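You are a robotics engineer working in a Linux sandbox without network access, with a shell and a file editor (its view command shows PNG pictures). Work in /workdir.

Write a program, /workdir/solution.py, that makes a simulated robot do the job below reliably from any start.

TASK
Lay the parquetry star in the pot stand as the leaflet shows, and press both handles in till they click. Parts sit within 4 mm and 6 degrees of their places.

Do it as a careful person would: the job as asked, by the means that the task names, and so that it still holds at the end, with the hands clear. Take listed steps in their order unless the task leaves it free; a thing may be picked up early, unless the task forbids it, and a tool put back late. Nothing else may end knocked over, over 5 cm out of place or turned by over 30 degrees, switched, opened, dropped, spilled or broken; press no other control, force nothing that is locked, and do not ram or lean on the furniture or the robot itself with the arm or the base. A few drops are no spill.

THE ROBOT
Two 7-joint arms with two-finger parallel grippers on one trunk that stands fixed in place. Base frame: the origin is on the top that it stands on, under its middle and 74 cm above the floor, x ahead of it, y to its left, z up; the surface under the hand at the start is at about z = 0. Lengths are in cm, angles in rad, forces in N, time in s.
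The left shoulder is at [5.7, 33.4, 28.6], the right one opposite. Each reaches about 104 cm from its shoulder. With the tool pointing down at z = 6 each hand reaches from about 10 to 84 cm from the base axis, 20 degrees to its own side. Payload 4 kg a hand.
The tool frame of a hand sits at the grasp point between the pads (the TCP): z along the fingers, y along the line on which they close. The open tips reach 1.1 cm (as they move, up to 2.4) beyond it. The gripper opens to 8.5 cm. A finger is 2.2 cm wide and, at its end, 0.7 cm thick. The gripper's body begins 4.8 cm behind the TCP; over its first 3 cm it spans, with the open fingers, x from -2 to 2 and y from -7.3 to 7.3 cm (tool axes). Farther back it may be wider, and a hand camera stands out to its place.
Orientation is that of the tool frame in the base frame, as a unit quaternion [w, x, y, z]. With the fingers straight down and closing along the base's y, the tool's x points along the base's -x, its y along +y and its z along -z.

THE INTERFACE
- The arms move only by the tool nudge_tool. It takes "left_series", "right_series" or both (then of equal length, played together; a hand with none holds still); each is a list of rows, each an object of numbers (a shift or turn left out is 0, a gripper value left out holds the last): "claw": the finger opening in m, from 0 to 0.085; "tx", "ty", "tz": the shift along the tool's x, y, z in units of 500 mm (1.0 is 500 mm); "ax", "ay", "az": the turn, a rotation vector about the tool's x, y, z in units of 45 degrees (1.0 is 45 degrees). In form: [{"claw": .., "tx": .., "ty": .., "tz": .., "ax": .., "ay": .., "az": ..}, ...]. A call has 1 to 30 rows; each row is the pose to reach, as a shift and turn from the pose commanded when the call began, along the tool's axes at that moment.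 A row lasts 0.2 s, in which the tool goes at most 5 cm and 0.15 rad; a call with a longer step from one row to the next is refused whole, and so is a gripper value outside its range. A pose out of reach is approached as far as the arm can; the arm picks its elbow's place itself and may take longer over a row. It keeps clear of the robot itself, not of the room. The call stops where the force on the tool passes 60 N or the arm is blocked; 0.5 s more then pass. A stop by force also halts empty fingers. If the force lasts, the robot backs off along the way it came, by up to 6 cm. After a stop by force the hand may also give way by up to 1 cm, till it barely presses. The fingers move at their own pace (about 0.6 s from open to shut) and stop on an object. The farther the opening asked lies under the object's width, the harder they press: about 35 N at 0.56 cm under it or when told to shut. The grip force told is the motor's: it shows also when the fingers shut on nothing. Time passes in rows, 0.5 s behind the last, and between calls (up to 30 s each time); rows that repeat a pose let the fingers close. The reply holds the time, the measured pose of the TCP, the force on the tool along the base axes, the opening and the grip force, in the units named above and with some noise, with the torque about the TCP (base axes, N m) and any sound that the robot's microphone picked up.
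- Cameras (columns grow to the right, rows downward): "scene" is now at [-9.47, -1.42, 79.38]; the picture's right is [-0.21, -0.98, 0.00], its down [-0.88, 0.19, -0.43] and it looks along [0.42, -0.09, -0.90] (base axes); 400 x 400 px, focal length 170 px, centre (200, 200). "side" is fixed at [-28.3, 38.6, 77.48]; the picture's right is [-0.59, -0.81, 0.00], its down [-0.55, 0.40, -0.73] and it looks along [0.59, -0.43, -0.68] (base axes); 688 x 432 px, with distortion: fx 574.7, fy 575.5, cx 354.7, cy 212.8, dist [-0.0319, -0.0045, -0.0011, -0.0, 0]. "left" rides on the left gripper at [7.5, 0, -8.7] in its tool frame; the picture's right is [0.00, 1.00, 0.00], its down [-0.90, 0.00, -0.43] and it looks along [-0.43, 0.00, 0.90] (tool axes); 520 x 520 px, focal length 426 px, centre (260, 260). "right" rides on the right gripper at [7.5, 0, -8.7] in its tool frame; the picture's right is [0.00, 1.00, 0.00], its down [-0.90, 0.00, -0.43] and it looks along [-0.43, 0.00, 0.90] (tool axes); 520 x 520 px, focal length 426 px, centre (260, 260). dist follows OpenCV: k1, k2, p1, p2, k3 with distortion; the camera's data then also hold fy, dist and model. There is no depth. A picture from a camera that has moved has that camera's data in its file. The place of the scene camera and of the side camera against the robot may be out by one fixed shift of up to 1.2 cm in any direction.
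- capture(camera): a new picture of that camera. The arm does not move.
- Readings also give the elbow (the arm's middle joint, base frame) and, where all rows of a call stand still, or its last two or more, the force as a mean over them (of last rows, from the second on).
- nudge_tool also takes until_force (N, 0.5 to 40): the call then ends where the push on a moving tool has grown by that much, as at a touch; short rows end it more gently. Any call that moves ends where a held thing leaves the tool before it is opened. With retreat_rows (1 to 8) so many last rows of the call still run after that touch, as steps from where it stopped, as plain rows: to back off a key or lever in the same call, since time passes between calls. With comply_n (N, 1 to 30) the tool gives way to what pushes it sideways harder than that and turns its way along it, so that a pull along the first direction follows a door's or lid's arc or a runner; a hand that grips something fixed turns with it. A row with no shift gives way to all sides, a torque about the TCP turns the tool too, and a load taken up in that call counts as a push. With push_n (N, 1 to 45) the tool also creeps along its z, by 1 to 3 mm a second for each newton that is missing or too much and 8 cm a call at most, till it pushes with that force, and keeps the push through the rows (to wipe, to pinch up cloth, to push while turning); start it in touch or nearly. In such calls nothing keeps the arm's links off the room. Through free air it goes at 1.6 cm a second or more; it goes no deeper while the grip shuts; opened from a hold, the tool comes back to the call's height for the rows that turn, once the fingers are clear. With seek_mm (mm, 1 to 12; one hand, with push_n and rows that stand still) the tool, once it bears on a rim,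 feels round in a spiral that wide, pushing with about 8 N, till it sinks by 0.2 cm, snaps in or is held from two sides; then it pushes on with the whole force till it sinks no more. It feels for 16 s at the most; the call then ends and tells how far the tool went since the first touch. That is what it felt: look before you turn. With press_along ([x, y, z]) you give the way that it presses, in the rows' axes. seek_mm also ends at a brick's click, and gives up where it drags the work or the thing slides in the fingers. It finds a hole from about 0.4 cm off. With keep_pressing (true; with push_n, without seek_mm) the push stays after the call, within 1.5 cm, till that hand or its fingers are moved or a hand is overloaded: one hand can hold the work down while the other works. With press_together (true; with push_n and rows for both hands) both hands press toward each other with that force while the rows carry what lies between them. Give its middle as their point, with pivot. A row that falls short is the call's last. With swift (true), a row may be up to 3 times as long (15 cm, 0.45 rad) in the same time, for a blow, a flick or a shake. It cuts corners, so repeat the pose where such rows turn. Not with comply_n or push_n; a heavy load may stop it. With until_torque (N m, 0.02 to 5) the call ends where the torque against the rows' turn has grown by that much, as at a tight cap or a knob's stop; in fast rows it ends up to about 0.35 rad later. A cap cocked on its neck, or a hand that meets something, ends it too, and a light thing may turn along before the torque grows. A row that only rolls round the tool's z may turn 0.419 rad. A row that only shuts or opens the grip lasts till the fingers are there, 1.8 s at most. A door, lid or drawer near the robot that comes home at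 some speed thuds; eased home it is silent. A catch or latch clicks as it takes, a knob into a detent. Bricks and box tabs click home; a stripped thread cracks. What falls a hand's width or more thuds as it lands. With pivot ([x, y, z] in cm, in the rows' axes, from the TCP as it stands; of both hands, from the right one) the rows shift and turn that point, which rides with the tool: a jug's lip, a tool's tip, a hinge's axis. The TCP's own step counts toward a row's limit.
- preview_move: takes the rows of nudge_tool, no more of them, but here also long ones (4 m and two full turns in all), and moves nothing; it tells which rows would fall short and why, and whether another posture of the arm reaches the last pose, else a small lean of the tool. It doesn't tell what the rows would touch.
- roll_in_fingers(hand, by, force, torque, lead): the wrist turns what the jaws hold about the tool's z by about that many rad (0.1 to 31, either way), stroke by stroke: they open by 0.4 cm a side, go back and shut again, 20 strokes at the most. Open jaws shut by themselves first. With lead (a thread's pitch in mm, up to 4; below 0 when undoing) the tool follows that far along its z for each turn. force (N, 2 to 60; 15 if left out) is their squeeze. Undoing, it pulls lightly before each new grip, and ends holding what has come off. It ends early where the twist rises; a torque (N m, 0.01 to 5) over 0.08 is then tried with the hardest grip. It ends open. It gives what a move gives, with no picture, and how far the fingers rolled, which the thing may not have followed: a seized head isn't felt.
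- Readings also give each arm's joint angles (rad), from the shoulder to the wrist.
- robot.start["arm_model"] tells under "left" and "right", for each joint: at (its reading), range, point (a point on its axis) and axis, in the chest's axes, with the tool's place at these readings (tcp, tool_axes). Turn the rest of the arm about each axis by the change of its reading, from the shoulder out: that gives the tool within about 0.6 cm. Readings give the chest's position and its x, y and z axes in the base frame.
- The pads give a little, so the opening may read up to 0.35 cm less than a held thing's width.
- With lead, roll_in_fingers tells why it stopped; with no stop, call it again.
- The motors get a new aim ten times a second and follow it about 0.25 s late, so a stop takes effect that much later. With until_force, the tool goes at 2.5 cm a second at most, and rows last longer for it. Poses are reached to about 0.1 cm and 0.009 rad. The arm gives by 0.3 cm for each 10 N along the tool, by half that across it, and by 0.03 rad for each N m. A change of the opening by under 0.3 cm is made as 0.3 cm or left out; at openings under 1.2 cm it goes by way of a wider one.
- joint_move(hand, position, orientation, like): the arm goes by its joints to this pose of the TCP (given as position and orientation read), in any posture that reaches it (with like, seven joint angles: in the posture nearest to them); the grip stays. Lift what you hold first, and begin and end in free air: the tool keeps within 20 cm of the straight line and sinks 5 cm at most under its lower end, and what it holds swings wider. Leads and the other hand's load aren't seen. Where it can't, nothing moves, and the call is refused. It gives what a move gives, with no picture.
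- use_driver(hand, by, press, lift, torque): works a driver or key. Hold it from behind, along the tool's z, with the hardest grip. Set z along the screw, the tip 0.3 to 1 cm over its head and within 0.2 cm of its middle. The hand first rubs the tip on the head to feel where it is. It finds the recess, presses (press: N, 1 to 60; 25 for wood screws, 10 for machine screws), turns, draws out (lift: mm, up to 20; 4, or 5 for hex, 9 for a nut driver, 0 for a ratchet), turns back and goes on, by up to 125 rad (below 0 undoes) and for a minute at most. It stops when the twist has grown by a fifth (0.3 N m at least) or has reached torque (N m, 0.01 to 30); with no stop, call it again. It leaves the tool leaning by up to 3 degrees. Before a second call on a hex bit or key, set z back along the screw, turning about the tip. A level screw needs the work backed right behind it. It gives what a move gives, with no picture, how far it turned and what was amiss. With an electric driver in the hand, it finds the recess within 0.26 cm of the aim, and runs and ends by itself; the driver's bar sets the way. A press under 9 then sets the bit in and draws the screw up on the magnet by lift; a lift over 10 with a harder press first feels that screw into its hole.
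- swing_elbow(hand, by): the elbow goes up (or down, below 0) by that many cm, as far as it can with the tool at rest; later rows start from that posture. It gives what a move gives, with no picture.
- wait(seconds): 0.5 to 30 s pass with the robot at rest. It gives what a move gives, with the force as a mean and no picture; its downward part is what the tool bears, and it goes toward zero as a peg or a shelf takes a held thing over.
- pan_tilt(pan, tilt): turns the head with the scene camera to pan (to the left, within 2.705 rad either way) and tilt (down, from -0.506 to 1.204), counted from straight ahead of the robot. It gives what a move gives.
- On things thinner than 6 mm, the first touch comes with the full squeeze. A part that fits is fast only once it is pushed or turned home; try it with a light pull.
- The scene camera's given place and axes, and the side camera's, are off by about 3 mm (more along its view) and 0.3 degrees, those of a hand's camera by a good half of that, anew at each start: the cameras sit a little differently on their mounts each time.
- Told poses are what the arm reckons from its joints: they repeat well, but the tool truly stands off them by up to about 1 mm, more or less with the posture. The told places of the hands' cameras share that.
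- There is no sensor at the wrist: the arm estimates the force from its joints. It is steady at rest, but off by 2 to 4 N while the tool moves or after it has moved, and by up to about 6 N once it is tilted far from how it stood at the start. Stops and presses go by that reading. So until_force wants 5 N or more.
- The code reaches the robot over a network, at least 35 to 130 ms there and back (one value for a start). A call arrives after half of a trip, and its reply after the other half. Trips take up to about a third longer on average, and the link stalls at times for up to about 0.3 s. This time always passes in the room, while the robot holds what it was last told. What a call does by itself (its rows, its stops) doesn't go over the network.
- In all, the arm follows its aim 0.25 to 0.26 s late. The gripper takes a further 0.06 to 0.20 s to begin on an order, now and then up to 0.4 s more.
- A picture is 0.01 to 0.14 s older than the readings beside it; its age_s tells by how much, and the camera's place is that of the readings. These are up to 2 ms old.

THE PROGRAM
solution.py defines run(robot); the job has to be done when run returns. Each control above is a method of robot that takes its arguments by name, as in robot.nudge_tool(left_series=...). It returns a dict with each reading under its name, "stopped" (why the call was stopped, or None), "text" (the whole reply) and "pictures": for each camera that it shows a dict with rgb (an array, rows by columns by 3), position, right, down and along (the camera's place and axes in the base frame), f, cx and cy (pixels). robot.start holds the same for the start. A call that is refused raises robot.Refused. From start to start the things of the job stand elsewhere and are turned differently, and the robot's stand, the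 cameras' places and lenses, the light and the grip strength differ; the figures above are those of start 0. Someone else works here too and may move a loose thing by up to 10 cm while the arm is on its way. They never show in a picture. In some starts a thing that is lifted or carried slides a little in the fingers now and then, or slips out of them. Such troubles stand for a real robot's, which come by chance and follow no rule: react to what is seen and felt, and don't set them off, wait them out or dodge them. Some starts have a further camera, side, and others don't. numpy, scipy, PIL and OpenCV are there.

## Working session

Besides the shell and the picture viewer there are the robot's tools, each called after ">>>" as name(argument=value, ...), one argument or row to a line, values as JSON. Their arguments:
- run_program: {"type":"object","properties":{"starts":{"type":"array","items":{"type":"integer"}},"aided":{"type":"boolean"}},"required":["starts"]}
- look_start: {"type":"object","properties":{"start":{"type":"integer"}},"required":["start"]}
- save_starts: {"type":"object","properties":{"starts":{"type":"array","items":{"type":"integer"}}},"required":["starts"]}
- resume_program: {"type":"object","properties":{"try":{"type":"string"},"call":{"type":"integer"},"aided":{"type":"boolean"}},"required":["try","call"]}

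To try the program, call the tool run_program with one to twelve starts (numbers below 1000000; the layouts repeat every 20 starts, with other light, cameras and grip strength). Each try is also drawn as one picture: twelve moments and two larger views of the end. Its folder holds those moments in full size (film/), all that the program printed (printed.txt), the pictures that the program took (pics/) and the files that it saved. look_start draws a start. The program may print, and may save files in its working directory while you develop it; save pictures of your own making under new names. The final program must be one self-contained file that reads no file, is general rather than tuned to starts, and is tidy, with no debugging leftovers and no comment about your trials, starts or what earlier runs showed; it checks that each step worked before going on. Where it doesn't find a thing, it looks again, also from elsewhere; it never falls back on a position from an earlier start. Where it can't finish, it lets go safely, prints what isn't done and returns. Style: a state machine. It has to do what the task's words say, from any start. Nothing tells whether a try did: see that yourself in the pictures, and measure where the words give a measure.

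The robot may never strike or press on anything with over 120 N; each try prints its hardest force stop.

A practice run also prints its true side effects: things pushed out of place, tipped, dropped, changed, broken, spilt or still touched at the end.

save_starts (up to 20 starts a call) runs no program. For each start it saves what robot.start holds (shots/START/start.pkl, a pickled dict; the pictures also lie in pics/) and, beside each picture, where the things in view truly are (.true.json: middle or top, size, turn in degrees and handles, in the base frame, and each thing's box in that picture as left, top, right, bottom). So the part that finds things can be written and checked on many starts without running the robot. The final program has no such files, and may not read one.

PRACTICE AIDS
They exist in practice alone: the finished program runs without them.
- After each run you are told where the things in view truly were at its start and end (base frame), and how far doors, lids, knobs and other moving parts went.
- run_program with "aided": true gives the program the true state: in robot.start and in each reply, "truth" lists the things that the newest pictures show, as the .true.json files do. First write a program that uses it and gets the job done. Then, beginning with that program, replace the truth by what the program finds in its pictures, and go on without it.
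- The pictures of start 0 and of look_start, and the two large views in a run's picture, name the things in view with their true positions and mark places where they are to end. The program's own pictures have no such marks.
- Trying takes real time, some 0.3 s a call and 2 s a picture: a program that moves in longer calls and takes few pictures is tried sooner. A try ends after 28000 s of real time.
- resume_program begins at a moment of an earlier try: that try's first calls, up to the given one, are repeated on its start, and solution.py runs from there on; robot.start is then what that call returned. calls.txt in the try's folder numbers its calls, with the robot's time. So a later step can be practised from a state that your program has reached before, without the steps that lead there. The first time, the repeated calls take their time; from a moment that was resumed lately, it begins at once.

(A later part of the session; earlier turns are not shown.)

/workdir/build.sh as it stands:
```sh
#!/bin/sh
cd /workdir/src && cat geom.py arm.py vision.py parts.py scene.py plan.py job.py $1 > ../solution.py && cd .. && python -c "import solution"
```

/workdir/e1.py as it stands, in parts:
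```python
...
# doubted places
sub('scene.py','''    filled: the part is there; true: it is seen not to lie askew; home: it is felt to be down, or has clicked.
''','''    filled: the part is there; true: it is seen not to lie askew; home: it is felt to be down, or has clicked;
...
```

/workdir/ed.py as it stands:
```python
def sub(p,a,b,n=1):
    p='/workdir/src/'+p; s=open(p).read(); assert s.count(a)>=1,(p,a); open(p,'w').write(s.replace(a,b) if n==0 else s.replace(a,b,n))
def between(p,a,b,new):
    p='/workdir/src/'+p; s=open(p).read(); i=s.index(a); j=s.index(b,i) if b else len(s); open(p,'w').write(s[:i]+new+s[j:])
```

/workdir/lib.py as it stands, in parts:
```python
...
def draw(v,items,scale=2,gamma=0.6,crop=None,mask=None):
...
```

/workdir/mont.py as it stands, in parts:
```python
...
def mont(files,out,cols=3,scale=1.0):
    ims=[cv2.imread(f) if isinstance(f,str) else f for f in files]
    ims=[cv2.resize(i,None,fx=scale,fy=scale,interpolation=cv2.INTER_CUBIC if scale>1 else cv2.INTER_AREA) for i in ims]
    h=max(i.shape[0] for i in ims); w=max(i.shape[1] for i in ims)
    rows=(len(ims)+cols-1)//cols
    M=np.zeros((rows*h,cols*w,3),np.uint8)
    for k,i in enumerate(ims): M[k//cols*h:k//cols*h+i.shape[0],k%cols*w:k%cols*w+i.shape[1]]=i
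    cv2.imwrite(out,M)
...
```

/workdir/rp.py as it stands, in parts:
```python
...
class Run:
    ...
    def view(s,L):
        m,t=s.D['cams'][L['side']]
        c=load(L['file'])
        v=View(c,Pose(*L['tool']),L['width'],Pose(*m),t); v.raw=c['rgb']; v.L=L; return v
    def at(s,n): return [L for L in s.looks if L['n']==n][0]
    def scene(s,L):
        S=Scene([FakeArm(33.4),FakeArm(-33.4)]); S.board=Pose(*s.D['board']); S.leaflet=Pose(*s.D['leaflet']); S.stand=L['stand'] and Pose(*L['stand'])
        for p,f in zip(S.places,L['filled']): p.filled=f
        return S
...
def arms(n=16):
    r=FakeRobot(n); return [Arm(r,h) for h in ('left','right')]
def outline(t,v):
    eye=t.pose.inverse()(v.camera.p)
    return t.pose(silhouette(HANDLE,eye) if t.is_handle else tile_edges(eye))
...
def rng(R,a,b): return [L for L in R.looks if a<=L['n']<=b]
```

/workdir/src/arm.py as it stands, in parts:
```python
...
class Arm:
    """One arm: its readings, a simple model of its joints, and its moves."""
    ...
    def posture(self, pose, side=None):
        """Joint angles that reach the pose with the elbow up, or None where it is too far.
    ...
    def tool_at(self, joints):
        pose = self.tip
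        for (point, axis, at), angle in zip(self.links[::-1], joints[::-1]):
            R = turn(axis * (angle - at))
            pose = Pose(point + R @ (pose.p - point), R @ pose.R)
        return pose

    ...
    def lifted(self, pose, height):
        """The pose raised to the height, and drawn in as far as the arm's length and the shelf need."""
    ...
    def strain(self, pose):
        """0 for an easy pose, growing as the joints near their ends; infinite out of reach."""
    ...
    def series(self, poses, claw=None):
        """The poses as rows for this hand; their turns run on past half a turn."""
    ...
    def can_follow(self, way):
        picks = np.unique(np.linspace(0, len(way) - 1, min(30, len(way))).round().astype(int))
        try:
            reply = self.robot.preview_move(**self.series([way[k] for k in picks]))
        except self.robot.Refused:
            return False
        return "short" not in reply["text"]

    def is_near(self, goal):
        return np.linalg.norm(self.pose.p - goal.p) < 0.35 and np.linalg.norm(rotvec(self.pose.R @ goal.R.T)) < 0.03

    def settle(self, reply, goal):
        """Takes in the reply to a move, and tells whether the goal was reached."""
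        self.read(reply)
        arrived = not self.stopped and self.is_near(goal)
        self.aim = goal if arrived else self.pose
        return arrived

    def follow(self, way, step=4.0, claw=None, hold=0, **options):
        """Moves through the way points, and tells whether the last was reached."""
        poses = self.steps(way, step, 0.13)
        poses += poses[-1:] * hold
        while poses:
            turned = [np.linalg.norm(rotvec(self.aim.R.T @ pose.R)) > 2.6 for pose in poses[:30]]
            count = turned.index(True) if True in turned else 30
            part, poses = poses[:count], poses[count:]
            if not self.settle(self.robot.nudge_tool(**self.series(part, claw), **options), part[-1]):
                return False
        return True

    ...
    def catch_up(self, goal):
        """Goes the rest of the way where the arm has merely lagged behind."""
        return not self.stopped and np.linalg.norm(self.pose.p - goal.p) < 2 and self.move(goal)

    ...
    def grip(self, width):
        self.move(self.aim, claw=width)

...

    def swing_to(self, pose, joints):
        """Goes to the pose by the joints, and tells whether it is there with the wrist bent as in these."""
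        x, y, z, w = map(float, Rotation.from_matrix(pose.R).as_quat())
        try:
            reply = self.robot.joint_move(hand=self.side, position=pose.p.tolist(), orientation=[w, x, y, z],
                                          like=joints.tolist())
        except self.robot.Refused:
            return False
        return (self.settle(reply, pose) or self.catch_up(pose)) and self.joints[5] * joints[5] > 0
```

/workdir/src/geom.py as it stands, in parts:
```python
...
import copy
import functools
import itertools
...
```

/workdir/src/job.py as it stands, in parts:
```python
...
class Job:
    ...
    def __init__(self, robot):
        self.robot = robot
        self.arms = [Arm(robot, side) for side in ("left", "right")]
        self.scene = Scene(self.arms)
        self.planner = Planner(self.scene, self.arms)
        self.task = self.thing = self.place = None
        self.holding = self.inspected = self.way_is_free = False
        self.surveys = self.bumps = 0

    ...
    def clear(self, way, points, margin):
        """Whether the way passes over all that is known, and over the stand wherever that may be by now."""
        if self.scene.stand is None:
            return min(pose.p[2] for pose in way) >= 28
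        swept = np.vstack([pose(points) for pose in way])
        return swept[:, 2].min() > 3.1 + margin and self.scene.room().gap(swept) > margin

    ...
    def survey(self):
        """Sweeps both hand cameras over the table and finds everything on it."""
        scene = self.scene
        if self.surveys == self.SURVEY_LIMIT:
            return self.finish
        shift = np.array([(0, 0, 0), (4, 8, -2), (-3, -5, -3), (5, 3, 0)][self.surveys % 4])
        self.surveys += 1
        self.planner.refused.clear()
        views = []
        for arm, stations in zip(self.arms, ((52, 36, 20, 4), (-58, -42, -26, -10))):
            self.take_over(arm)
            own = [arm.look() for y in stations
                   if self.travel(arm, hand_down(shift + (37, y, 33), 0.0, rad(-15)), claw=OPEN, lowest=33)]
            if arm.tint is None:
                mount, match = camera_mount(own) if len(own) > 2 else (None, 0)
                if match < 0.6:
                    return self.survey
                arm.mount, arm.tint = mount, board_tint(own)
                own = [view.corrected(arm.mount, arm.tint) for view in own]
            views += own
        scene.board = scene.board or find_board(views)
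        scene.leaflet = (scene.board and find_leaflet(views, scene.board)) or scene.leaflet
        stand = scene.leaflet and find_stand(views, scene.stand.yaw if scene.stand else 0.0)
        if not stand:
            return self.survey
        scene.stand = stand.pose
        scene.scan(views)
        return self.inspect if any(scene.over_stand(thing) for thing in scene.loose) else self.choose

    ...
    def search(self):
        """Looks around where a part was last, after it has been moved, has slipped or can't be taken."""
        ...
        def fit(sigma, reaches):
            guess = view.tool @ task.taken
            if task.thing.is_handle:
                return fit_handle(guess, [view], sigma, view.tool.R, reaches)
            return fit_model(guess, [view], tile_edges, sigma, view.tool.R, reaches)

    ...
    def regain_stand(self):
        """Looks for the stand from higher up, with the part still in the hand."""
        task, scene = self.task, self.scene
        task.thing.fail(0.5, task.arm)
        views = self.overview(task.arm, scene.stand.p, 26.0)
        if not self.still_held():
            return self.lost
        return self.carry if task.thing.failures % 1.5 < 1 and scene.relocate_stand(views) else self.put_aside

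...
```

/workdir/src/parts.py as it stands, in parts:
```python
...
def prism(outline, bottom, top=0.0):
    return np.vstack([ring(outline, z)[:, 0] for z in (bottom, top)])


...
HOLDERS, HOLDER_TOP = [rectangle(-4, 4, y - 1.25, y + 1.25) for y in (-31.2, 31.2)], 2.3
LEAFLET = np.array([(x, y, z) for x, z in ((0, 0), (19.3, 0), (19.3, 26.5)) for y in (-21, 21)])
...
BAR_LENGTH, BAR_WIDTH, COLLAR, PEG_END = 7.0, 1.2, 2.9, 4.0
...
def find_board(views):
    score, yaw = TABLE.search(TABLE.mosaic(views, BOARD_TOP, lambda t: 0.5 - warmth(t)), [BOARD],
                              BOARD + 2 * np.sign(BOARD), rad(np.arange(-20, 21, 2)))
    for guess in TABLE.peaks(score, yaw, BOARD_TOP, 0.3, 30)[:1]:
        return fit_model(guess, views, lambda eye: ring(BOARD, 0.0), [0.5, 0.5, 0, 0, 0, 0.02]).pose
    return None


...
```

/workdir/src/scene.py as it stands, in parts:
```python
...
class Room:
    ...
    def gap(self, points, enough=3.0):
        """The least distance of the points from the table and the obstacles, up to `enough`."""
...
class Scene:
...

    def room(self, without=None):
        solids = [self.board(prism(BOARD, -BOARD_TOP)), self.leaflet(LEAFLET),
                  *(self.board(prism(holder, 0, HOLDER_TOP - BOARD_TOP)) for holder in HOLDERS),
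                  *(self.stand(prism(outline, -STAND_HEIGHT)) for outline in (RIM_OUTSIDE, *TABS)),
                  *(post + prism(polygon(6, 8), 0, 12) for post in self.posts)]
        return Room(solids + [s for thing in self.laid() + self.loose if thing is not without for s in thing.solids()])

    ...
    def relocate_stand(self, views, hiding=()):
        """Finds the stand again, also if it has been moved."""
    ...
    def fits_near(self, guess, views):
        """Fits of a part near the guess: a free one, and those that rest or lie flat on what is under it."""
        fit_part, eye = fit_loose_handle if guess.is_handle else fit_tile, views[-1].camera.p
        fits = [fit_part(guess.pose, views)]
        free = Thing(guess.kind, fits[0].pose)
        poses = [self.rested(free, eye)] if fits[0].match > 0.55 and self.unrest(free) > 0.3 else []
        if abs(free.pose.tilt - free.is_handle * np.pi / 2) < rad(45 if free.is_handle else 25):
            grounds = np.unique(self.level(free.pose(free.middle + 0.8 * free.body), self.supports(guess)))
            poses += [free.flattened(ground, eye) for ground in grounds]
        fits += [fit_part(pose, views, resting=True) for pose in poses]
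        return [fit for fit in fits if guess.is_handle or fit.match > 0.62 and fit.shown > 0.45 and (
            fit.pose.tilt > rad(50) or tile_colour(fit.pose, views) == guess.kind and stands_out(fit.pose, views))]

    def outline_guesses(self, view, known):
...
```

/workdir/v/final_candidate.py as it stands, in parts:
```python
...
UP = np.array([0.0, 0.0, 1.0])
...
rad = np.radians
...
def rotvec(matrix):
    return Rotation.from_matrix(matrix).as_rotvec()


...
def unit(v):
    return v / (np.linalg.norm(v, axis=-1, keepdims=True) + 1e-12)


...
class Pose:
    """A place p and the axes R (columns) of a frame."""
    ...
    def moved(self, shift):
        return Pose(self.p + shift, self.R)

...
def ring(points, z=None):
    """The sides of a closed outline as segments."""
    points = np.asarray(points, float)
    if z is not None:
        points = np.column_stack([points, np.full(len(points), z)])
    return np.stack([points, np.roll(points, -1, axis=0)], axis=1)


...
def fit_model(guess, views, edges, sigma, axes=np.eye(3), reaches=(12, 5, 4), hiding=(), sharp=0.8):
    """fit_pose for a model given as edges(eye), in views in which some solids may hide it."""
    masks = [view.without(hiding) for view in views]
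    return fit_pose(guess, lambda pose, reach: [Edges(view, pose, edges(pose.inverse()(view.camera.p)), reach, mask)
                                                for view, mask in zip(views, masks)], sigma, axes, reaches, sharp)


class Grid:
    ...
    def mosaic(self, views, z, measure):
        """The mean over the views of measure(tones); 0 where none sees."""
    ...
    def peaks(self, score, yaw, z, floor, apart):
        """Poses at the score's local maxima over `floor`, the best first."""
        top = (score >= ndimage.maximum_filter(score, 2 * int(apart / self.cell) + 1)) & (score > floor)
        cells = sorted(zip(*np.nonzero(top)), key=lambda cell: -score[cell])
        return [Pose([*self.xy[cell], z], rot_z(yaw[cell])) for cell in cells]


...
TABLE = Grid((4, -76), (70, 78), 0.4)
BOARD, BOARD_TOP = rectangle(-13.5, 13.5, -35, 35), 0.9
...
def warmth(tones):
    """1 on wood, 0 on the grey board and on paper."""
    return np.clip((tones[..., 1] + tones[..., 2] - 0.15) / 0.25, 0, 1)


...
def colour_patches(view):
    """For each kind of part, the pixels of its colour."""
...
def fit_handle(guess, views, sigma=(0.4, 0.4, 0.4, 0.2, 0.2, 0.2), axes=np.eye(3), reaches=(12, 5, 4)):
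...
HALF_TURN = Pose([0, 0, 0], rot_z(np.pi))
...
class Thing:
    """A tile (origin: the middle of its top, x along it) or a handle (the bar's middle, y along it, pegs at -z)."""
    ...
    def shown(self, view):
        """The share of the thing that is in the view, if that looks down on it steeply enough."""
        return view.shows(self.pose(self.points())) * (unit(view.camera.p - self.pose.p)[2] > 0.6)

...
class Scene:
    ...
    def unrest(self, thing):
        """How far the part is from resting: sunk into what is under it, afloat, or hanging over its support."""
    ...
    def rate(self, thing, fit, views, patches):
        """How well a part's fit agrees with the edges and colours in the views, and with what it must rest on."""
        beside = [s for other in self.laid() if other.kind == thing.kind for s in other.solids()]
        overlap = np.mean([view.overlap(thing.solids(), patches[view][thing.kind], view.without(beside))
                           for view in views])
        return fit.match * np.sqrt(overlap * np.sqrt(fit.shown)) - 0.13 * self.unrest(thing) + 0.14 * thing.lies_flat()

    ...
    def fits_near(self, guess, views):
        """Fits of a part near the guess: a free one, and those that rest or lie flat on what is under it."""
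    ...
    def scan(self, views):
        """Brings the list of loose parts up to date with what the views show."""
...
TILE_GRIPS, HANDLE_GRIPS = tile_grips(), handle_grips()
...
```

```bash
cd /workdir && cat > x1.py <<'E'
from rp import *
R=Run('033_start557')
S=R.scene(R.at(104)); 
groups=[[L for L in R.looks if L['state']=='survey' and L['n']<=36]]+[rng(R,a,b) for a,b in ((37,42),(50,61),(141,147))]
ims=[]
for g in groups:
    V=[R.view(L) for L in g]
    for t in S.loose:
        if t.is_handle and t.pose.p[1]>0: print('  shown',[round(t.shown(v),2) for v in V], [round(unit(v.camera.p-t.pose.p)[2],2) for v in V])
    old=[t for t in S.loose if t.is_handle and t.pose.p[1]>0]; oldp=[Thing('handle',t.pose) for t in old]
    S.scan(V)
    print(g[0]['n'],g[0]['state'],[(t.pose.p,round(np.degrees(t.pose.tilt))) for t in S.loose if t.is_handle])
    if g[0]['n']>50:
        ims+=[draw(v,[(outline(t,v),(0,0,255)) for t in oldp]+[(outline(t,v),(0,255,0)) for t in S.loose if t.is_handle],scale=2,crop=(np.array([32,31.2,4.]),160)) for v in V]
mont(ims,'v/a.png',3)
E
python x1.py; grep -n "def shows" -B2 -A12 src/vision.py; grep -n "def sees" -A8 src/vision.py; grep -n "def fit_loose_handle" -A22 src/parts.py;  grep -n "def find_board" -A32 src/parts.py
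```

```text
10 survey [(array([ 31.47, -38.  ,   0.61]), 90), (array([32.03, 31.31,  5.19]), 1)]
  shown [np.float64(0.0), np.float64(0.0)] [np.float64(0.63), np.float64(0.54)]
39 approach [(array([ 31.47, -38.  ,   0.61]), 90), (array([32.03, 31.31,  5.19]), 1)]
  shown [np.float64(0.0), np.float64(0.0), np.float64(0.97)] [np.float64(0.75), np.float64(0.86), np.float64(0.63)]
53 search [(array([ 31.47, -38.  ,   0.61]), 90), (array([31.21, 32.63,  4.01]), 7)]
  shown [np.float64(0.79), np.float64(0.93)] [np.float64(0.72), np.float64(0.68)]
144 approach [(array([ 31.47, -38.  ,   0.61]), 90)]
45-        return self.camera.p + sight * (z - self.camera.p[2]) / min(sight[2], -0.05)
46-
47:    def shows(self, points):
48-        """The share of the points that lie in the usable part of the picture."""
49-        return float(self.sees(self.project(points)).mean())
50-
51-    def without(self, solids, mask=None, margin=3):
52-        """The mask of usable pixels, less those that the convex solids cover."""
53-        mask = (self.free if mask is None else mask).copy()
54-        for solid in solids:
55-            hull = cv2.convexHull(np.clip(self.project(solid), -3000, 3000).round().astype(np.int32))
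56-            cv2.fillConvexPoly(mask, hull, 0)
57-            cv2.polylines(mask, [hull], True, 0, max(1, 2 * margin))
58-        return mask
59-
79:    def sees(self, uv, mask=None):
80-        return self.sample(self.free if mask is None else mask, uv, cv2.INTER_NEAREST) > 0
81-
82-    def tones(self, rgb):
83-        """Brightness, red over green and green over blue, as logarithms against the grey board."""
84-        log = np.log(rgb + 4) - self.tint
85-        return np.stack([log[..., 1], log[..., 0] - log[..., 1], log[..., 1] - log[..., 2]], axis=-1)
86-
87-
258:def fit_loose_handle(guess, views, resting=False):
259-    if resting:
260-        return fit_handle(guess, views, (0.5, 0.5, 0.04, 0, 0, 0.15))
261-    return fit_handle(guess, views, (0.6, 0.6, 0.6, 0.2, 0.2, 0.2), reaches=(24, 12, 5, 4))
78:def find_board(views):
79-    score, yaw = TABLE.search(TABLE.mosaic(views, BOARD_TOP, lambda t: 0.5 - warmth(t)), [BOARD],
80-                              BOARD + 2 * np.sign(BOARD), rad(np.arange(-20, 21, 2)))
81-    for guess in TABLE.peaks(score, yaw, BOARD_TOP, 0.3, 30)[:1]:
82-        return fit_model(guess, views, lambda eye: ring(BOARD, 0.0), [0.5, 0.5, 0, 0, 0, 0.02]).pose
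83-    return None
84-
85-
86-def find_leaflet(views, board):
87-    """The middle of the leaflet's lower edge, with x pointing to its back."""
88-    paper = TABLE.mosaic(views, 0.0, lambda t: (t[..., 0] > -0.3) * (1 - warmth(t)))
89-    paper[TABLE.cover(board(ring(BOARD + 0.5 * np.sign(BOARD), 0.0)[:, 0]))] = 0
90-    score, yaw = TABLE.search(paper, [rectangle(0, 2.4, -21, 21)], rectangle(-2.4, 2.4, -24, 24),
91-                              board.yaw + rad(np.arange(-30, 31, 1.5)))
92-    edges = LEAFLET[[(0, 1), (0, 4), (1, 5)],]
93-    for guess in TABLE.peaks(score, yaw, 0.0, 0.35, 30)[:1]:
94-        return fit_model(guess, views, lambda eye: edges, [0.4, 0.7, 0, 0, 0, 0.02]).pose
95-    return None
96-
97-
98-def stand_edges(eye):
99-    outer = prism_edges(RIM_OUTSIDE, -STAND_HEIGHT, 0.03, eye)
100-    edges = [trimmed(outer[np.abs(outer[:, 0, 1] - outer[:, 1, 1]) > 1], 0.3),
101-             trimmed(prism_edges(RIM_INSIDE[::-1], -STAND_DEPTH, 0.03, eye), 0.3)]
102-    for tab in TABS:
103-        sides = prism_edges(tab, -STAND_HEIGHT, 0.03, eye)
104-        edges.append(trimmed(sides[np.abs(sides[:, :, 1]).mean(axis=1) > 9], 0.15))
105-    edges += [ring(polygon(0.32, 6) + (x * PEG_SPACING / 2, y * HOLE_LINE), 0.0) for x in (-1, 1) for y in (-1, 1)]
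106-    return np.vstack(edges)
107-
108-
109-def fit_stand(guess, views, hiding=(), slack=0.25):
110-    sigma = [slack, slack, 0.08, 0.002, 0.002, slack / 8]
```

View /workdir/v/a.png

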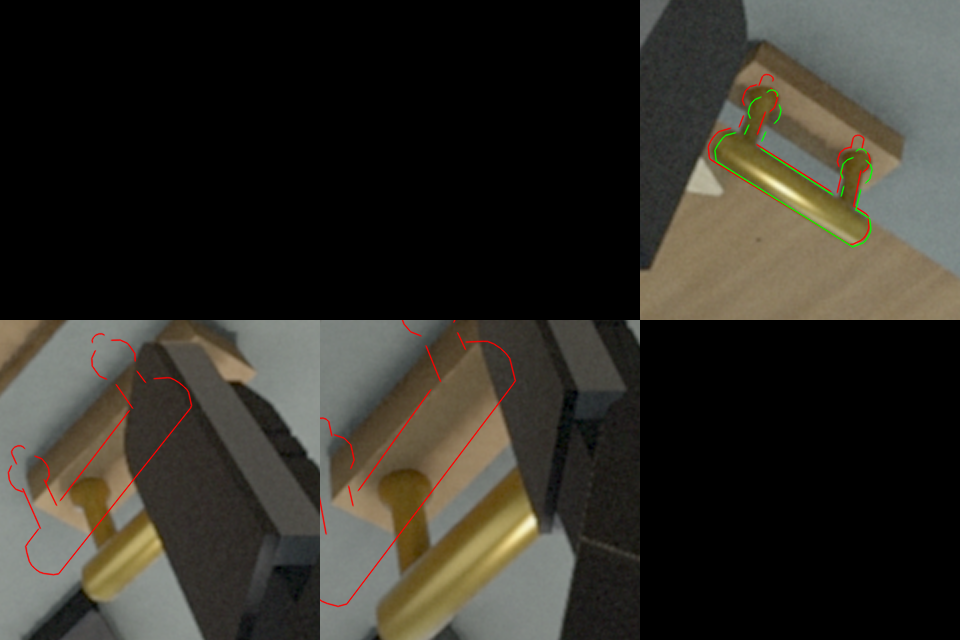

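```bash
cd /workdir && sed -n 150,262p src/parts.py; grep -n "^def fit_model" -A62 src/vision.py
```

```text
            "cream": (pink + warm / 2 < 0.145) & (warm > 0.12) & (abs(pink + 0.14) < 0.16) & (bright > -1.15)}


def colour_patches(view):
    """For each kind of part, the pixels of its colour."""
    patches = {kind: ndimage.binary_opening(ndimage.binary_closing(pixels), np.ones((5, 5)))
               for kind, pixels in tile_tones(view.tones(cv2.blur(view.rgb, (5, 5)))).items()}
    brass = (brassness(view.tones(view.rgb)) > 0.5) & (view.rgb[..., 0] > 25)
    patches["handle"] = ndimage.binary_opening(brass, np.ones((3, 3)))
    return {kind: ndimage.binary_fill_holes(pixels & (view.free > 0)) for kind, pixels in patches.items()}


def tile_colour(pose, views):
    """The colour of most of the face of a tile at this pose, or None."""
    spots = pose([a * np.append(TILE[0], 0) + b * np.append(TILE[1], 0)
                  for a in np.linspace(-0.7, 0.7, 9) for b in np.linspace(-0.7, 0.7, 9) if abs(a) + abs(b) < 0.75])
    tones = []
    for view in views:
        uv = view.project(spots)
        tones += list(view.tones(view.sample(cv2.blur(view.rgb, (5, 5)), uv))[view.sees(uv)])
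    if len(tones) < 10:
        return None
    shares = tile_tones(np.array(tones))
    colour = max(shares, key=lambda name: shares[name].mean())
    return colour if shares[colour].mean() > 0.6 else None


def stands_out(pose, views):
    """Whether a tile at this pose differs from what lies beside it along all the sides that are seen."""
    sides = trimmed(ring(TILE, 0.0), 0.6)
    along = sides[:, 1:] - sides[:, :1]
    spots, out = sides[:, :1] + np.linspace(0, 1, 9)[:, None] * along, np.cross(unit(along), UP)
    contrast = np.full(4, -1.0)
    for view in views:
        inner, outer = (np.hstack([view.project(pose(spots + k * out)) for k in ks]) for ks in ((-.35, -.6), (.25, .5)))
        steps = (view.tones(view.sample(view.rgb, inner)) - view.tones(view.sample(view.rgb, outer))) * [0.3, 1, 1]
        for k, seen in enumerate(view.sees(inner) & view.sees(outer)):
            if seen.mean() > 0.4:
                contrast[k] = max(contrast[k], np.linalg.norm(np.median(steps[k][seen], axis=0)))
    return np.all(np.abs(contrast) > 0.045)


def tile_guesses(view, z=2.0):
    """Places where the view shows four edges in the shape of a tile."""
    middle = view.back(view.centre, z)
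    half = 0.7 * np.linalg.norm(middle - view.camera.p)
    grid = Grid(middle - half, middle + half, 0.15)
    rgb, seen = grid.from_above(view, z)
    seen = cv2.erode(seen.astype(np.uint8), np.ones((3, 3)))[..., None]
    log = np.log(rgb + 20)
    dx, dy = (cv2.Sobel(log, -1, *order, scale=1 / 8) * seen for order in ((0, 1), (1, 0)))
    angles, lines = rad(np.arange(0, 180, 7.5)), []
    for angle in angles:
        c, s = np.cos(angle), np.sin(angle)
        ends = np.round(16 * (10 + 10 * np.array([[s, c], [-s, -c]]))).astype(int).tolist()
        kernel = cv2.line(np.zeros((21, 21), np.uint8), *ends, 255, 1, cv2.LINE_AA, 4).astype(np.float32)
        slope = cv2.filter2D(c * dy - s * dx, -1, kernel / kernel.sum())
        size = np.mean(slope ** 2, axis=-1)
        lines.append(cv2.dilate(size / (size + 0.035 ** 2), np.ones((3, 3))))
    scores = []
    for k, angle in enumerate(angles):
        sides = []
        for turned in (-4, 4):
            way = heading(angle - rad(7.5 * turned))[:2] * np.linalg.norm(TILE[0] - TILE[1]) / 2
            for shift in (way, -way):
                sides.append(np.roll(lines[(k + turned) % len(lines)], np.round(shift / grid.cell).astype(int), (0, 1)))
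        scores.append((np.mean(sides, axis=0) + np.min(sides, axis=0)) / 2)
    return grid.peaks(np.max(scores, axis=0), angles[np.argmax(scores, axis=0)], z, 0.3, 1.2)


def fit_tile(guess, views, resting=False):
    sigma = [0.3, 0.3, 0.06, 0, 0, 0.1] if resting else [0.3, 0.3, 0.4, 0.17, 0.17, 0.1]
    fit = fit_model(guess, views, tile_edges, sigma)
    if fit.pose.R[2, 2] < 0:
        fit.pose = fit.pose @ TILE_FLIP
    return fit


def silhouette(solids, eye):
    """The outline of convex solids as seen from `eye`, as segments with the solids on their left."""
    axes = turn(swing(UP, unit(np.vstack(solids).mean(axis=0) - eye)))

    def flat(points):
        local = (points - eye) @ axes
        return (100 * local[..., :2] / local[..., 2:]).astype(np.float32)

    hulls = [solid[cv2.convexHull(flat(solid), returnPoints=False)[::-1, 0]] for solid in solids]
    edges = []
    for hull in hulls:
        others = [flat(other) for other in hulls if other is not hull]
        for a, b in ring(hull):
            cuts = np.linspace(a, b, 2 + int(np.linalg.norm(b - a) / 0.6))
            edges += [pair for pair in zip(cuts, cuts[1:]) if all(
                cv2.pointPolygonTest(other, flat(np.mean(pair, axis=0)).tolist(), True) < -0.3 for other in others)]
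    return np.array(edges)


def fit_handle(guess, views, sigma=(0.4, 0.4, 0.4, 0.2, 0.2, 0.2), axes=np.eye(3), reaches=(12, 5, 4)):
    images = [brassness(view.tones(view.rgb)) for view in views]

    def find_edges(pose, reach):
        outlines = [silhouette(HANDLE, pose.inverse()(view.camera.p)) for view in views]
        return [Edges(view, pose, outline, reach, image=shown) for view, outline, image in zip(views, outlines, images)
                for shown in ((image, None) if reach > 4 else (None,))]

    return fit_pose(guess, find_edges, sigma, axes, reaches)


def fit_loose_handle(guess, views, resting=False):
    if resting:
        return fit_handle(guess, views, (0.5, 0.5, 0.04, 0, 0, 0.15))
    return fit_handle(guess, views, (0.6, 0.6, 0.6, 0.2, 0.2, 0.2), reaches=(24, 12, 5, 4))
223:def fit_model(guess, views, edges, sigma, axes=np.eye(3), reaches=(12, 5, 4), hiding=(), sharp=0.8):
224-    """fit_pose for a model given as edges(eye), in views in which some solids may hide it."""
225-    masks = [view.without(hiding) for view in views]
226-    return fit_pose(guess, lambda pose, reach: [Edges(view, pose, edges(pose.inverse()(view.camera.p)), reach, mask)
227-                                                for view, mask in zip(views, masks)], sigma, axes, reaches, sharp)
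228-
229-
230-class Grid:
231-    """Square cells over a part of the table; rows run along x, columns along y."""
232-
233-    def __init__(self, low, high, cell):
234-        self.low, self.cell = np.array(low[:2], float), cell
235-        self.xy = np.stack(np.meshgrid(np.arange(low[0], high[0], cell), np.arange(low[1], high[1], cell),
236-                                       indexing="ij"), axis=-1)
237-        self.shape = self.xy.shape[:2]
238-
239-    def index(self, points):
240-        cells = np.round((np.asarray(points)[..., :2] - self.low) / self.cell).astype(int)
241-        return np.clip(cells[..., 0], 0, self.shape[0] - 1), np.clip(cells[..., 1], 0, self.shape[1] - 1)
242-
243-    def cover(self, outline):
244-        """Which cells lie inside the outline."""
245-        corners = (np.asarray(outline)[:, 1::-1] - self.low[::-1]) / self.cell
246-        return cv2.fillPoly(np.zeros(self.shape, np.uint8), [np.round(corners * 16).astype(np.int32)], 1, shift=4) > 0
247-
248-    def from_above(self, view, z):
249-        """The view's colours on the level z, and which cells it sees."""
250-        uv = view.project(np.dstack([self.xy, np.full(self.shape, z)]))
251-        return view.sample(view.rgb, uv), view.sees(uv)
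252-
253-    def mosaic(self, views, z, measure):
254-        """The mean over the views of measure(tones); 0 where none sees."""
255-        total, count = np.zeros(self.shape), np.zeros(self.shape)
256-        for view in views:
257-            rgb, seen = self.from_above(view, z)
258-            total += seen * measure(view.tones(rgb))
259-            count += seen
260-        return (total / np.maximum(count, 1)).astype(np.float32)
261-
262-    def search(self, image, inside, around, yaws):
263-        """For each cell the best contrast between the outlines `inside` and what else `around` covers, and its yaw."""
264-        half = self.cell * np.ceil(np.linalg.norm(around, axis=1).max() / self.cell)
265-        patch = Grid((-half, -half), (half + self.cell / 2,) * 2, self.cell)
266-        scores = []
267-        for yaw in yaws:
268-            R = rot_z(yaw)[:2, :2]
269-            core = np.any([patch.cover(outline @ R.T) for outline in inside], axis=0)
270-            rest = patch.cover(around @ R.T) & ~core
271-            kernel = (core / core.sum() - rest / rest.sum()).astype(np.float32)
272-            scores.append(cv2.filter2D(image, -1, kernel, borderType=cv2.BORDER_CONSTANT))
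273-        return np.max(scores, axis=0), np.asarray(yaws)[np.argmax(scores, axis=0)]
274-
275-    def peaks(self, score, yaw, z, floor, apart):
276-        """Poses at the score's local maxima over `floor`, the best first."""
277-        top = (score >= ndimage.maximum_filter(score, 2 * int(apart / self.cell) + 1)) & (score > floor)
278-        cells = sorted(zip(*np.nonzero(top)), key=lambda cell: -score[cell])
279-        return [Pose([*self.xy[cell], z], rot_z(yaw[cell])) for cell in cells]
```

```bash
cd /workdir && cat > x2.py <<'E'
from rp import *
R=Run('033_start557')
S=R.scene(R.at(104)); 
S.scan([R.view(L) for L in R.looks if L['state']=='survey' and L['n']<=36])
V=[R.view(L) for L in rng(R,50,61)]
old=[t for t in S.loose if t.is_handle and t.pose.p[1]>0][0]
v=V[2]; P={v:colour_patches(v)}
fits=S.fits_near(old,[v])+[fit_handle(old.pose,[v],(0.1,0.1,0.1,0.03,0.03,0.03))]
for f in fits:
    t=Thing('handle',f.pose); print(f.pose.p,round(np.degrees(f.pose.tilt)),round(f.match,2),round(f.shown,2),round(S.unrest(t),2),round(S.rate(t,f,[v],P),2))
print(np.linalg.norm(v.camera.p-old.pose.p))
E
python x2.py
```

```text
[31.67 31.94  4.62] 9 0.76 0.92 2.4 0.35
[32.13 31.09  5.46] 9 0.67 0.89 1.5 0.37
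[31.95 31.31  5.19] 1 0.83 0.93 0.0 0.71
36.03364816773199
```

```bash
cd /workdir && awk '$1>=694 && $1<=716' runs/033_start526/calls.txt | tr '\n' ';' | sed 's/nudge_tool/n/g; s/preview_move/p/g'; echo; cat > x3.py <<'E'
from rp import *
R=Run('033_start526')
L=R.at(687); A=arms(6); arm=A[0]
print(L['side'],L['tool'][0])
L2=[l for l in R.looks if l['n']>700][0]; print(L2['n'],L2['tool'][0],L2['place'])
hold=Pose(*L2['hold']); S=R.scene(L2)
pose=Pose(*L['pose']); 
for g in HANDLE_GRIPS:
    if g.fits and np.linalg.norm(rotvec((pose@g.tool).R@L['tool'][1].T))<0.08: grip=g
grasp=pose@grip.tool
for pl in (S.places[12].pose,S.places[12].pose@HALF_TURN):
    goal=(S.stand@pl).moved(2.8*UP)@grip.tool
    print('goal',goal.p,arm.strain(goal),arm.posture(goal))
    if arm.strain(goal)==np.inf: continue
    for h in np.arange(16,42,5.):
        a,b=arm.lifted(grasp,h),arm.lifted(goal,h)
        qa,qb=arm.posture(a),arm.posture(b,np.sign(arm.posture(goal)[5]))
        P=np.array([arm.tool_at(q).p for q in np.linspace(qa,qb,21)])
        d=unit(P[-1]-P[0]); off=np.linalg.norm(np.cross(P-P[0],d),axis=1)
        print(h,arm.strain(b),qa,qb,'sink',round(min(P[0,2],P[-1,2])-P[:,2].min(),1),'off',round(off.max(),1),round(np.linalg.norm(P-np.linspace(P[0],P[-1],21),axis=1).max(),1))
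E
python x3.py
```

```text
694 1031.1 s n;695 1032.5 s n;696 1033.7 s n;697 1033.8 s p;698 1035.2 s n;699 1035.4 s p;700 1036.6 s n;701 1036.8 s p;702 1038.1 s n;703 1038.3 s p;704 1039.5 s n;705 1039.8 s p;706 1041.0 s n;707 1041.3 s p;708 1042.5 s n;709 1042.8 s p;710 1049.4 s n;711 1049.5 s capture;712 1051.3 s n;713 1052.5 s n;714 1053.8 s n;715 1083.9 s p;716 1090.5 s n;
left [43.96 15.23  6.45]
716 [46.27 17.    4.62] 12
goal [ 26.86 -26.42   8.54] inf None
goal [ 26.87 -23.51   8.54] 0.0 [ 0.95  0.9   0.    2.14  0.66 -0.98 -0.07]
16.0 0.0 [0.75 0.45 0.   1.96 0.71 0.85 1.1 ] [ 0.95  0.69  0.    2.15  0.77 -0.83 -0.24] sink 6.4 off 8.9 9.0
21.0 0.0 [0.75 0.37 0.   1.89 0.63 0.97 1.22] [ 0.95  0.56  0.    2.13  0.88 -0.73 -0.4 ] sink 5.1 off 10.3 10.3
26.0 0.0 [0.75 0.3  0.   1.8  0.58 1.1  1.33] [ 0.95  0.44  0.    2.08  1.05 -0.63 -0.61] sink 3.3 off 12.3 12.4
31.0 0.413689365192083 [0.75 0.24 0.   1.7  0.55 1.23 1.42] [ 0.95  0.34  0.    2.02  1.27 -0.57 -0.88] sink 0.8 off 14.9 15.3
36.0 0.2039095134979006 [0.75 0.21 0.   1.58 0.52 1.36 1.5 ] [ 0.95  0.25  0.    1.94  1.53 -0.54 -1.19] sink 0.0 off 18.4 19.0
41.0 0.08594000953675182 [0.75 0.18 0.   1.45 0.51 1.5  1.57] [ 0.95  0.19  0.    1.84  1.8  -0.55 -1.51] sink 0.0 off 22.5 23.1
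```

```bash
cd /workdir && cat src/geom.py src/arm.py > solution.py && cat >> solution.py <<'E'

def run(robot):
    np.set_printoptions(precision=2, suppress=True, linewidth=200)
    arm = Arm(robot, "left")
    qa = arm.joints
    print(arm.pose.p, qa, arm.width, robot.start["right_position"], robot.start["right_elbow"])
    like = np.array([0.95, 0.69, 0., 2.15, 0.77, -0.83, -0.24])
    way = [arm.tool_at(q) for q in np.linspace(qa, like, 25)]
    print(robot.preview_move(**arm.series(way))["text"][:400])
    for t in (1, 1/3, 2/3, 1):
        q = qa + t * (like - qa)
        pose = arm.tool_at(q)
        x, y, z, w = map(float, Rotation.from_matrix(pose.R).as_quat())
        try:
            r = robot.joint_move(hand="left", position=pose.p.tolist(), orientation=[w, x, y, z], like=q.tolist())
            print(t, q, r["left_joint angles"], r["left_position"], r["stopped"], r["time_s"])
        except robot.Refused as e:
            print(t, e)
E
```

```text
(no output)
```

>>> resume_program(
  try="033_start526",
  call=700,
)

```text
start 526: the program ran to its end; ended at 1045 s after 5 calls; force stops 0; side effects: pq handle0 is still touched; picture: runs/034_start526/film.png
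truly, at the start (base frame, cm): cream diamond middle [31.4, 27.6, 0.7], turned -83.0 degrees; black diamond middle [18.2, 1.5, 1.6], turned -14.0 degrees; cream diamond middle [18.2, -38.7, 1.6], turned -14.0 degrees; black diamond middle [27.0, -32.1, 1.6], turned 24.0 degrees; cream diamond middle [38.3, 2.0, 1.6], turned 127.0 degrees; black diamond middle [35.8, -38.7, 1.6], turned -8.0 degrees; red diamond middle [27.0, 2.1, 1.6], turned 24.0 degrees; red diamond middle [18.2, 8.7, 1.6], turned -14.0 degrees; red diamond middle [38.3, 18.2, 1.6], turned 174.0 degrees; red diamond middle [18.2, -31.5, 1.6], turned -14.0 degrees; red diamond middle [35.8, -31.5, 1.6], turned -8.0 degrees; red diamond middle [27.0, -39.3, 1.6], turned 24.0 degrees; bar handle middle [45.0, 11.3, 0.6], turned -106.0 degrees; bar handle middle [29.7, -52.7, 0.9], turned -56.0 degrees; parquetry leaflet middle [54.5, -15.0, 13.3], turned -90.0 degrees; pot stand middle [27.0, -15.0, 1.8], turned -90.0 degrees
truly, at the end (base frame, cm): cream diamond middle [23.8, -13.2, 2.6], turned 150.0 degrees; black diamond middle [27.0, -11.4, 2.6], turned -90.0 degrees; cream diamond middle [27.0, -18.7, 2.6], turned -90.0 degrees; black diamond middle [23.9, -16.8, 2.6], turned 30.0 degrees; cream diamond middle [30.1, -13.2, 2.6], turned 30.0 degrees; black diamond middle [30.0, -16.8, 2.6], turned -30.0 degrees; red diamond middle [23.8, -20.4, 2.6], turned -30.0 degrees; red diamond middle [30.1, -9.6, 2.6], turned -31.0 degrees; red diamond middle [20.7, -15.1, 2.6], turned 89.0 degrees; red diamond middle [23.9, -9.6, 2.6], turned -150.0 degrees; red diamond middle [33.2, -15.1, 2.6], turned 90.0 degrees; red diamond middle [30.2, -20.3, 2.6], turned 29.0 degrees; bar handle middle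 [26.7, -24.9, 14.0], turned 90.0 degrees; bar handle middle [27.0, -5.2, 3.8], turned 90.0 degrees; pot stand middle [27.0, -15.0, 1.8], turned -90.0 degrees; parquetry project board middle [27.0, -15.0, 1.2], turned -90.0 degrees
[45.8  16.89 21.07] [ 0.63  0.37 -0.14  1.88  0.68  1.    1.2 ] 7.0 [14.62, -59.62, 32.04] [-6.5, -36.88, 68.6]
every row is in reach
1 it found no way there; nothing moved
0.3333333333333333 [ 0.73  0.48 -0.1   1.97  0.71  0.39  0.72] [0.742, 0.478, -0.087, 1.969, 0.702, 0.389, 0.726] [45.7, 0.51, 13.86] None 1039.4
0.6666666666666666 [ 0.84  0.58 -0.05  2.06  0.74 -0.22  0.24] [0.833, 0.585, -0.065, 2.061, 0.691, -0.216, 0.293] [38.18, -14.25, 12.06] None 1042.0
1 [ 0.95  0.69  0.    2.15  0.77 -0.83 -0.24] [0.915, 0.691, -0.049, 2.149, 0.756, -0.806, -0.211] [26.69, -23.45, 15.95] None 1044.5
```

```bash
cd /workdir && cat > x4.py <<'E'
from rp import *
import itertools
for d in sorted(glob.glob('runs/033_*')+glob.glob('runs/027_*')):
    try: R=Run(os.path.basename(d))
    except Exception as e: print(d,'skip'); continue
    out=[]
    groups=[list(g) for k,g in itertools.groupby(R.looks,key=lambda L:L['state']) if k=='survey']
    for g in groups[:5]:
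      for i in range(0,min(len(g),24),8):
        V=[R.view(L) for L in g[i:i+8]]
        score, yaw = TABLE.search(TABLE.mosaic(V, BOARD_TOP, lambda t: 0.5 - warmth(t)), [BOARD], BOARD + 2 * np.sign(BOARD), rad(np.arange(-20, 21, 2)))
        for guess in TABLE.peaks(score, yaw, BOARD_TOP, 0.3, 30)[:1]:
            f=fit_model(guess, V, lambda eye: ring(BOARD, 0.0), [0.5, 0.5, 0, 0, 0, 0.02])
            out.append(f'{len(V)}:{f.match:.2f} {f.pose.p[:2]}')
    print(d[5:],' | '.join(out))
E
python x4.py
```

```text
027_start401 8:0.92 [31.99 -5.  ]
027_start402 8:0.92 [26.88 -4.96]
027_start405 8:0.95 [32.13 -0.05]
027_start406 8:0.93 [ 26.93 -14.92]
027_start409 8:0.91 [31.89  5.01]
027_start411 8:0.94 [31.9  -4.95]
027_start412 8:0.91 [26.85 -5.06]
027_start413 8:0.94 [ 31.98 -10.14]
027_start418 8:0.92 [26.92 -9.93]
027_start419 8:0.92 [31.96 -0.04]
033_start5017 8:0.93 [31.93  0.05]
033_start526 8:0.93 [ 26.87 -15.01] | 8:0.96 [ 26.75 -15.06] | 8:0.96 [ 26.73 -15.03] | 8:0.96 [ 26.73 -15.05]
033_start534 8:0.90 [ 31.98 -10.06]
033_start537 8:0.93 [31.97  0.01]
033_start557 8:0.94 [31.98  0.05] | 8:0.95 [ 27.6  -27.94] | 8:0.93 [ 27.58 -27.93] | 8:0.94 [ 27.61 -27.93] | 8:0.94 [ 27.59 -27.94] | 8:0.95 [ 27.6  -27.93]
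```

```bash
cd /workdir && python - <<'E'
from ed import *
between('arm.py', '    def swing_to(self', None, '''    def swing_to(self, pose, joints):
        """Goes to the pose by the joints, in three legs, and tells whether it is there with the wrist bent alike."""
        legs = [(self.tool_at(q), q) for q in np.linspace(self.joints, joints, 4)[1:-1]]
        for end, like in [*legs, (pose, joints)]:
            x, y, z, w = map(float, Rotation.from_matrix(end.R).as_quat())
            with contextlib.suppress(self.robot.Refused):
                self.settle(self.robot.joint_move(hand=self.side, position=end.p.tolist(), orientation=[w, x, y, z],
                                                  like=like.tolist()), end)
            if self.stopped:
                return False
        return (self.is_near(pose) or self.catch_up(pose)) and self.joints[5] * joints[5] > 0
''')
sub('geom.py', 'import functools', 'import contextlib\nimport functools')
sub('parts.py', '''        return fit_model(guess, views, lambda eye: ring(BOARD, 0.0), [0.5, 0.5, 0, 0, 0, 0.02]).pose
    return None''', '''        fit = fit_model(guess, views, lambda eye: ring(BOARD, 0.0), [0.5, 0.5, 0, 0, 0, 0.02])
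        if fit.match > 0.6:
            return fit.pose
    return None''')
sub('job.py', 'scene.board = scene.board or find_board(views)', 'scene.board = find_board(views) or scene.board')
sub('job.py', 'self.holding = self.inspected = self.way_is_free = False', 'self.holding = self.inspected = self.way_is_free = self.stand_is_lost = False')
sub('job.py', '''        scene.stand = stand.pose
        scene.scan(views)''', '''        scene.stand, self.stand_is_lost = stand.pose, False
        scene.scan(views)''')
sub('job.py', '''        scene = self.scene
        for place in scene.places:
            if place.filled and not (place.true''', '''        scene = self.scene
        if self.stand_is_lost:
            return self.survey
        for place in scene.places:
            if place.filled and not (place.true''')
sub('job.py', '''        return self.carry if task.thing.failures % 1.5 < 1 and scene.relocate_stand(views) else self.put_aside''',
'''        self.stand_is_lost = not scene.relocate_stand(views)
        return self.put_aside if self.stand_is_lost or task.thing.failures % 1.5 >= 1 else self.carry''')
sub('job.py', '''        """Whether the way passes over all that is known, and over the stand wherever that may be by now."""''',
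'''        """Whether the way passes over all that is known or may stand in a holder, and over the stand's height."""''')
sub('job.py', '''        return swept[:, 2].min() > 3.1 + margin and self.scene.room().gap(swept) > margin''',
'''        room = self.scene.room(full_holders=not (self.holding and self.task.thing.is_handle))
        return swept[:, 2].min() > 3.1 + margin and room.gap(swept) > margin''')
sub('scene.py', '''    def room(self, without=None):
        solids = [self.board(prism(BOARD, -BOARD_TOP)), self.leaflet(LEAFLET),
                  *(self.board(prism(holder, 0, HOLDER_TOP - BOARD_TOP)) for holder in HOLDERS),''',
'''    def room(self, without=None, full_holders=False):
        """The obstacles; with full_holders, a handle is taken to stand in each holder, seen there or not."""
        top = HOLDER_TOP + full_holders * (COLLAR + BAR_WIDTH / 2)
        solids = [self.board(prism(BOARD, -BOARD_TOP)), self.leaflet(LEAFLET),
                  *(self.board(prism(holder, 0, top - BOARD_TOP)) for holder in HOLDERS),''')
sub('scene.py', '''        fits += [fit_part(pose, views, resting=True) for pose in poses]
''', '''        fits += [fit_part(pose, views, resting=True) for pose in poses]
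        if guess.is_handle and guess in self.loose and len(views) == 1:
            fits.append(fit_handle(guess.pose, views, (0.1, 0.1, 0.1, 0.03, 0.03, 0.03)))
''')
sub('scene.py', '''        """Fits of a part near the guess: a free one, and those that rest or lie flat on what is under it."""''',
'''        """Fits of a part near the guess: a free one, and those that rest or lie flat on what is under it.

        One view alone leaves a handle's distance open, so a known handle is also tried where it was."""''')
E
head -30 src/geom.py; grep -n "HOLDER\|^COLLAR\|COLLAR =" src/parts.py | head; grep -n "def find_stand" -A16 src/parts.py; python x1.py
```

```text
"""Lays the parquetry star in the pot stand and presses both handles in.

The hand cameras survey the table, and models of the parts are fitted to the edges in their pictures. In the
leaflet's order (cream, black, red, handles) each part is looked at closely, taken, measured in the fingers
and brought to its place. Each tile is then checked by sight and by touch, and each handle by its click.
A part that has been moved or has slipped is looked for again. The states are the methods of `Job`.
"""

import copy
import contextlib
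import functools
import itertools

import cv2
import numpy as np
from scipy import ndimage
from scipy.spatial import ConvexHull
from scipy.spatial.transform import Rotation

# ---------------------------------------------------------------- geometry (cm, rad)

UP = np.array([0.0, 0.0, 1.0])
TOOL_DOWN = np.diag([-1.0, 1.0, -1.0])
rad = np.radians


def turn(vector):
    return Rotation.from_rotvec(vector).as_matrix()


24:HOLDERS, HOLDER_TOP = [rectangle(-4, 4, y - 1.25, y + 1.25) for y in (-31.2, 31.2)], 2.3
120:def find_stand(views, yaw=0.0):
121-    """The stand's fit, with its x axis the nearer of the two ways to `yaw`."""
122-    score, yaws = TABLE.search(TABLE.mosaic(views, STAND_TOP, warmth), [RIM_OUTSIDE, *TABS], polygon(13, 16),
123-                               yaw + rad(np.arange(-90, 90, 4)))
124-    fits = [fit_stand(guess, views, slack=0.5) for guess in TABLE.peaks(score, yaws, STAND_TOP, 0.2, 6)[:3]]
125-    return max((fit for fit in fits if fit.match > 0.55), key=lambda fit: fit.match, default=None)
126-
127-
128-def tile_edges(eye):
129-    if eye[2] < -TILE_THICKNESS / 2:
130-        return TILE_FLIP(tile_edges(TILE_FLIP(eye)))
131-    if unit(eye)[2] > 0.3:
132-        return trimmed(prism_edges(TILE, -TILE_THICKNESS, 0.08, eye), 0.3)
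133-    down = TILE_THICKNESS * UP
134-    faces = [(a, b, b - down, a - down) for a, b in ring(TILE, 0.0) if np.cross(b - a, UP) @ (eye - a) > 0]
135-    return trimmed(np.vstack([ring(face) for face in faces] + [ring(TILE, 0.0)] * int(eye[2] > 0)), 0.2)
136-
10 survey [(array([ 31.47, -38.  ,   0.61]), 90), (array([32.03, 31.31,  5.19]), 1)]
  shown [np.float64(0.0), np.float64(0.0)] [np.float64(0.63), np.float64(0.54)]
39 approach [(array([ 31.47, -38.  ,   0.61]), 90), (array([32.03, 31.31,  5.19]), 1)]
  shown [np.float64(0.0), np.float64(0.0), np.float64(0.97)] [np.float64(0.75), np.float64(0.86), np.float64(0.63)]
53 search [(array([ 31.47, -38.  ,   0.61]), 90), (array([31.95, 31.31,  5.19]), 1)]
  shown [np.float64(0.5), np.float64(0.51)] [np.float64(0.68), np.float64(0.63)]
144 approach [(array([ 31.47, -38.  ,   0.61]), 90), (array([31.95, 31.31,  5.19]), 1)]
```

```bash
cd /workdir && python - <<'E'
from ed import *
sub('geom.py','import copy\nimport contextlib','import contextlib\nimport copy')
E
./build.sh && awk 'length>120' solution.py; python -m pyflakes solution.py 2>&1 | head; ./build.sh dbg.py
```

```text
python3.13: No module named pyflakes
```

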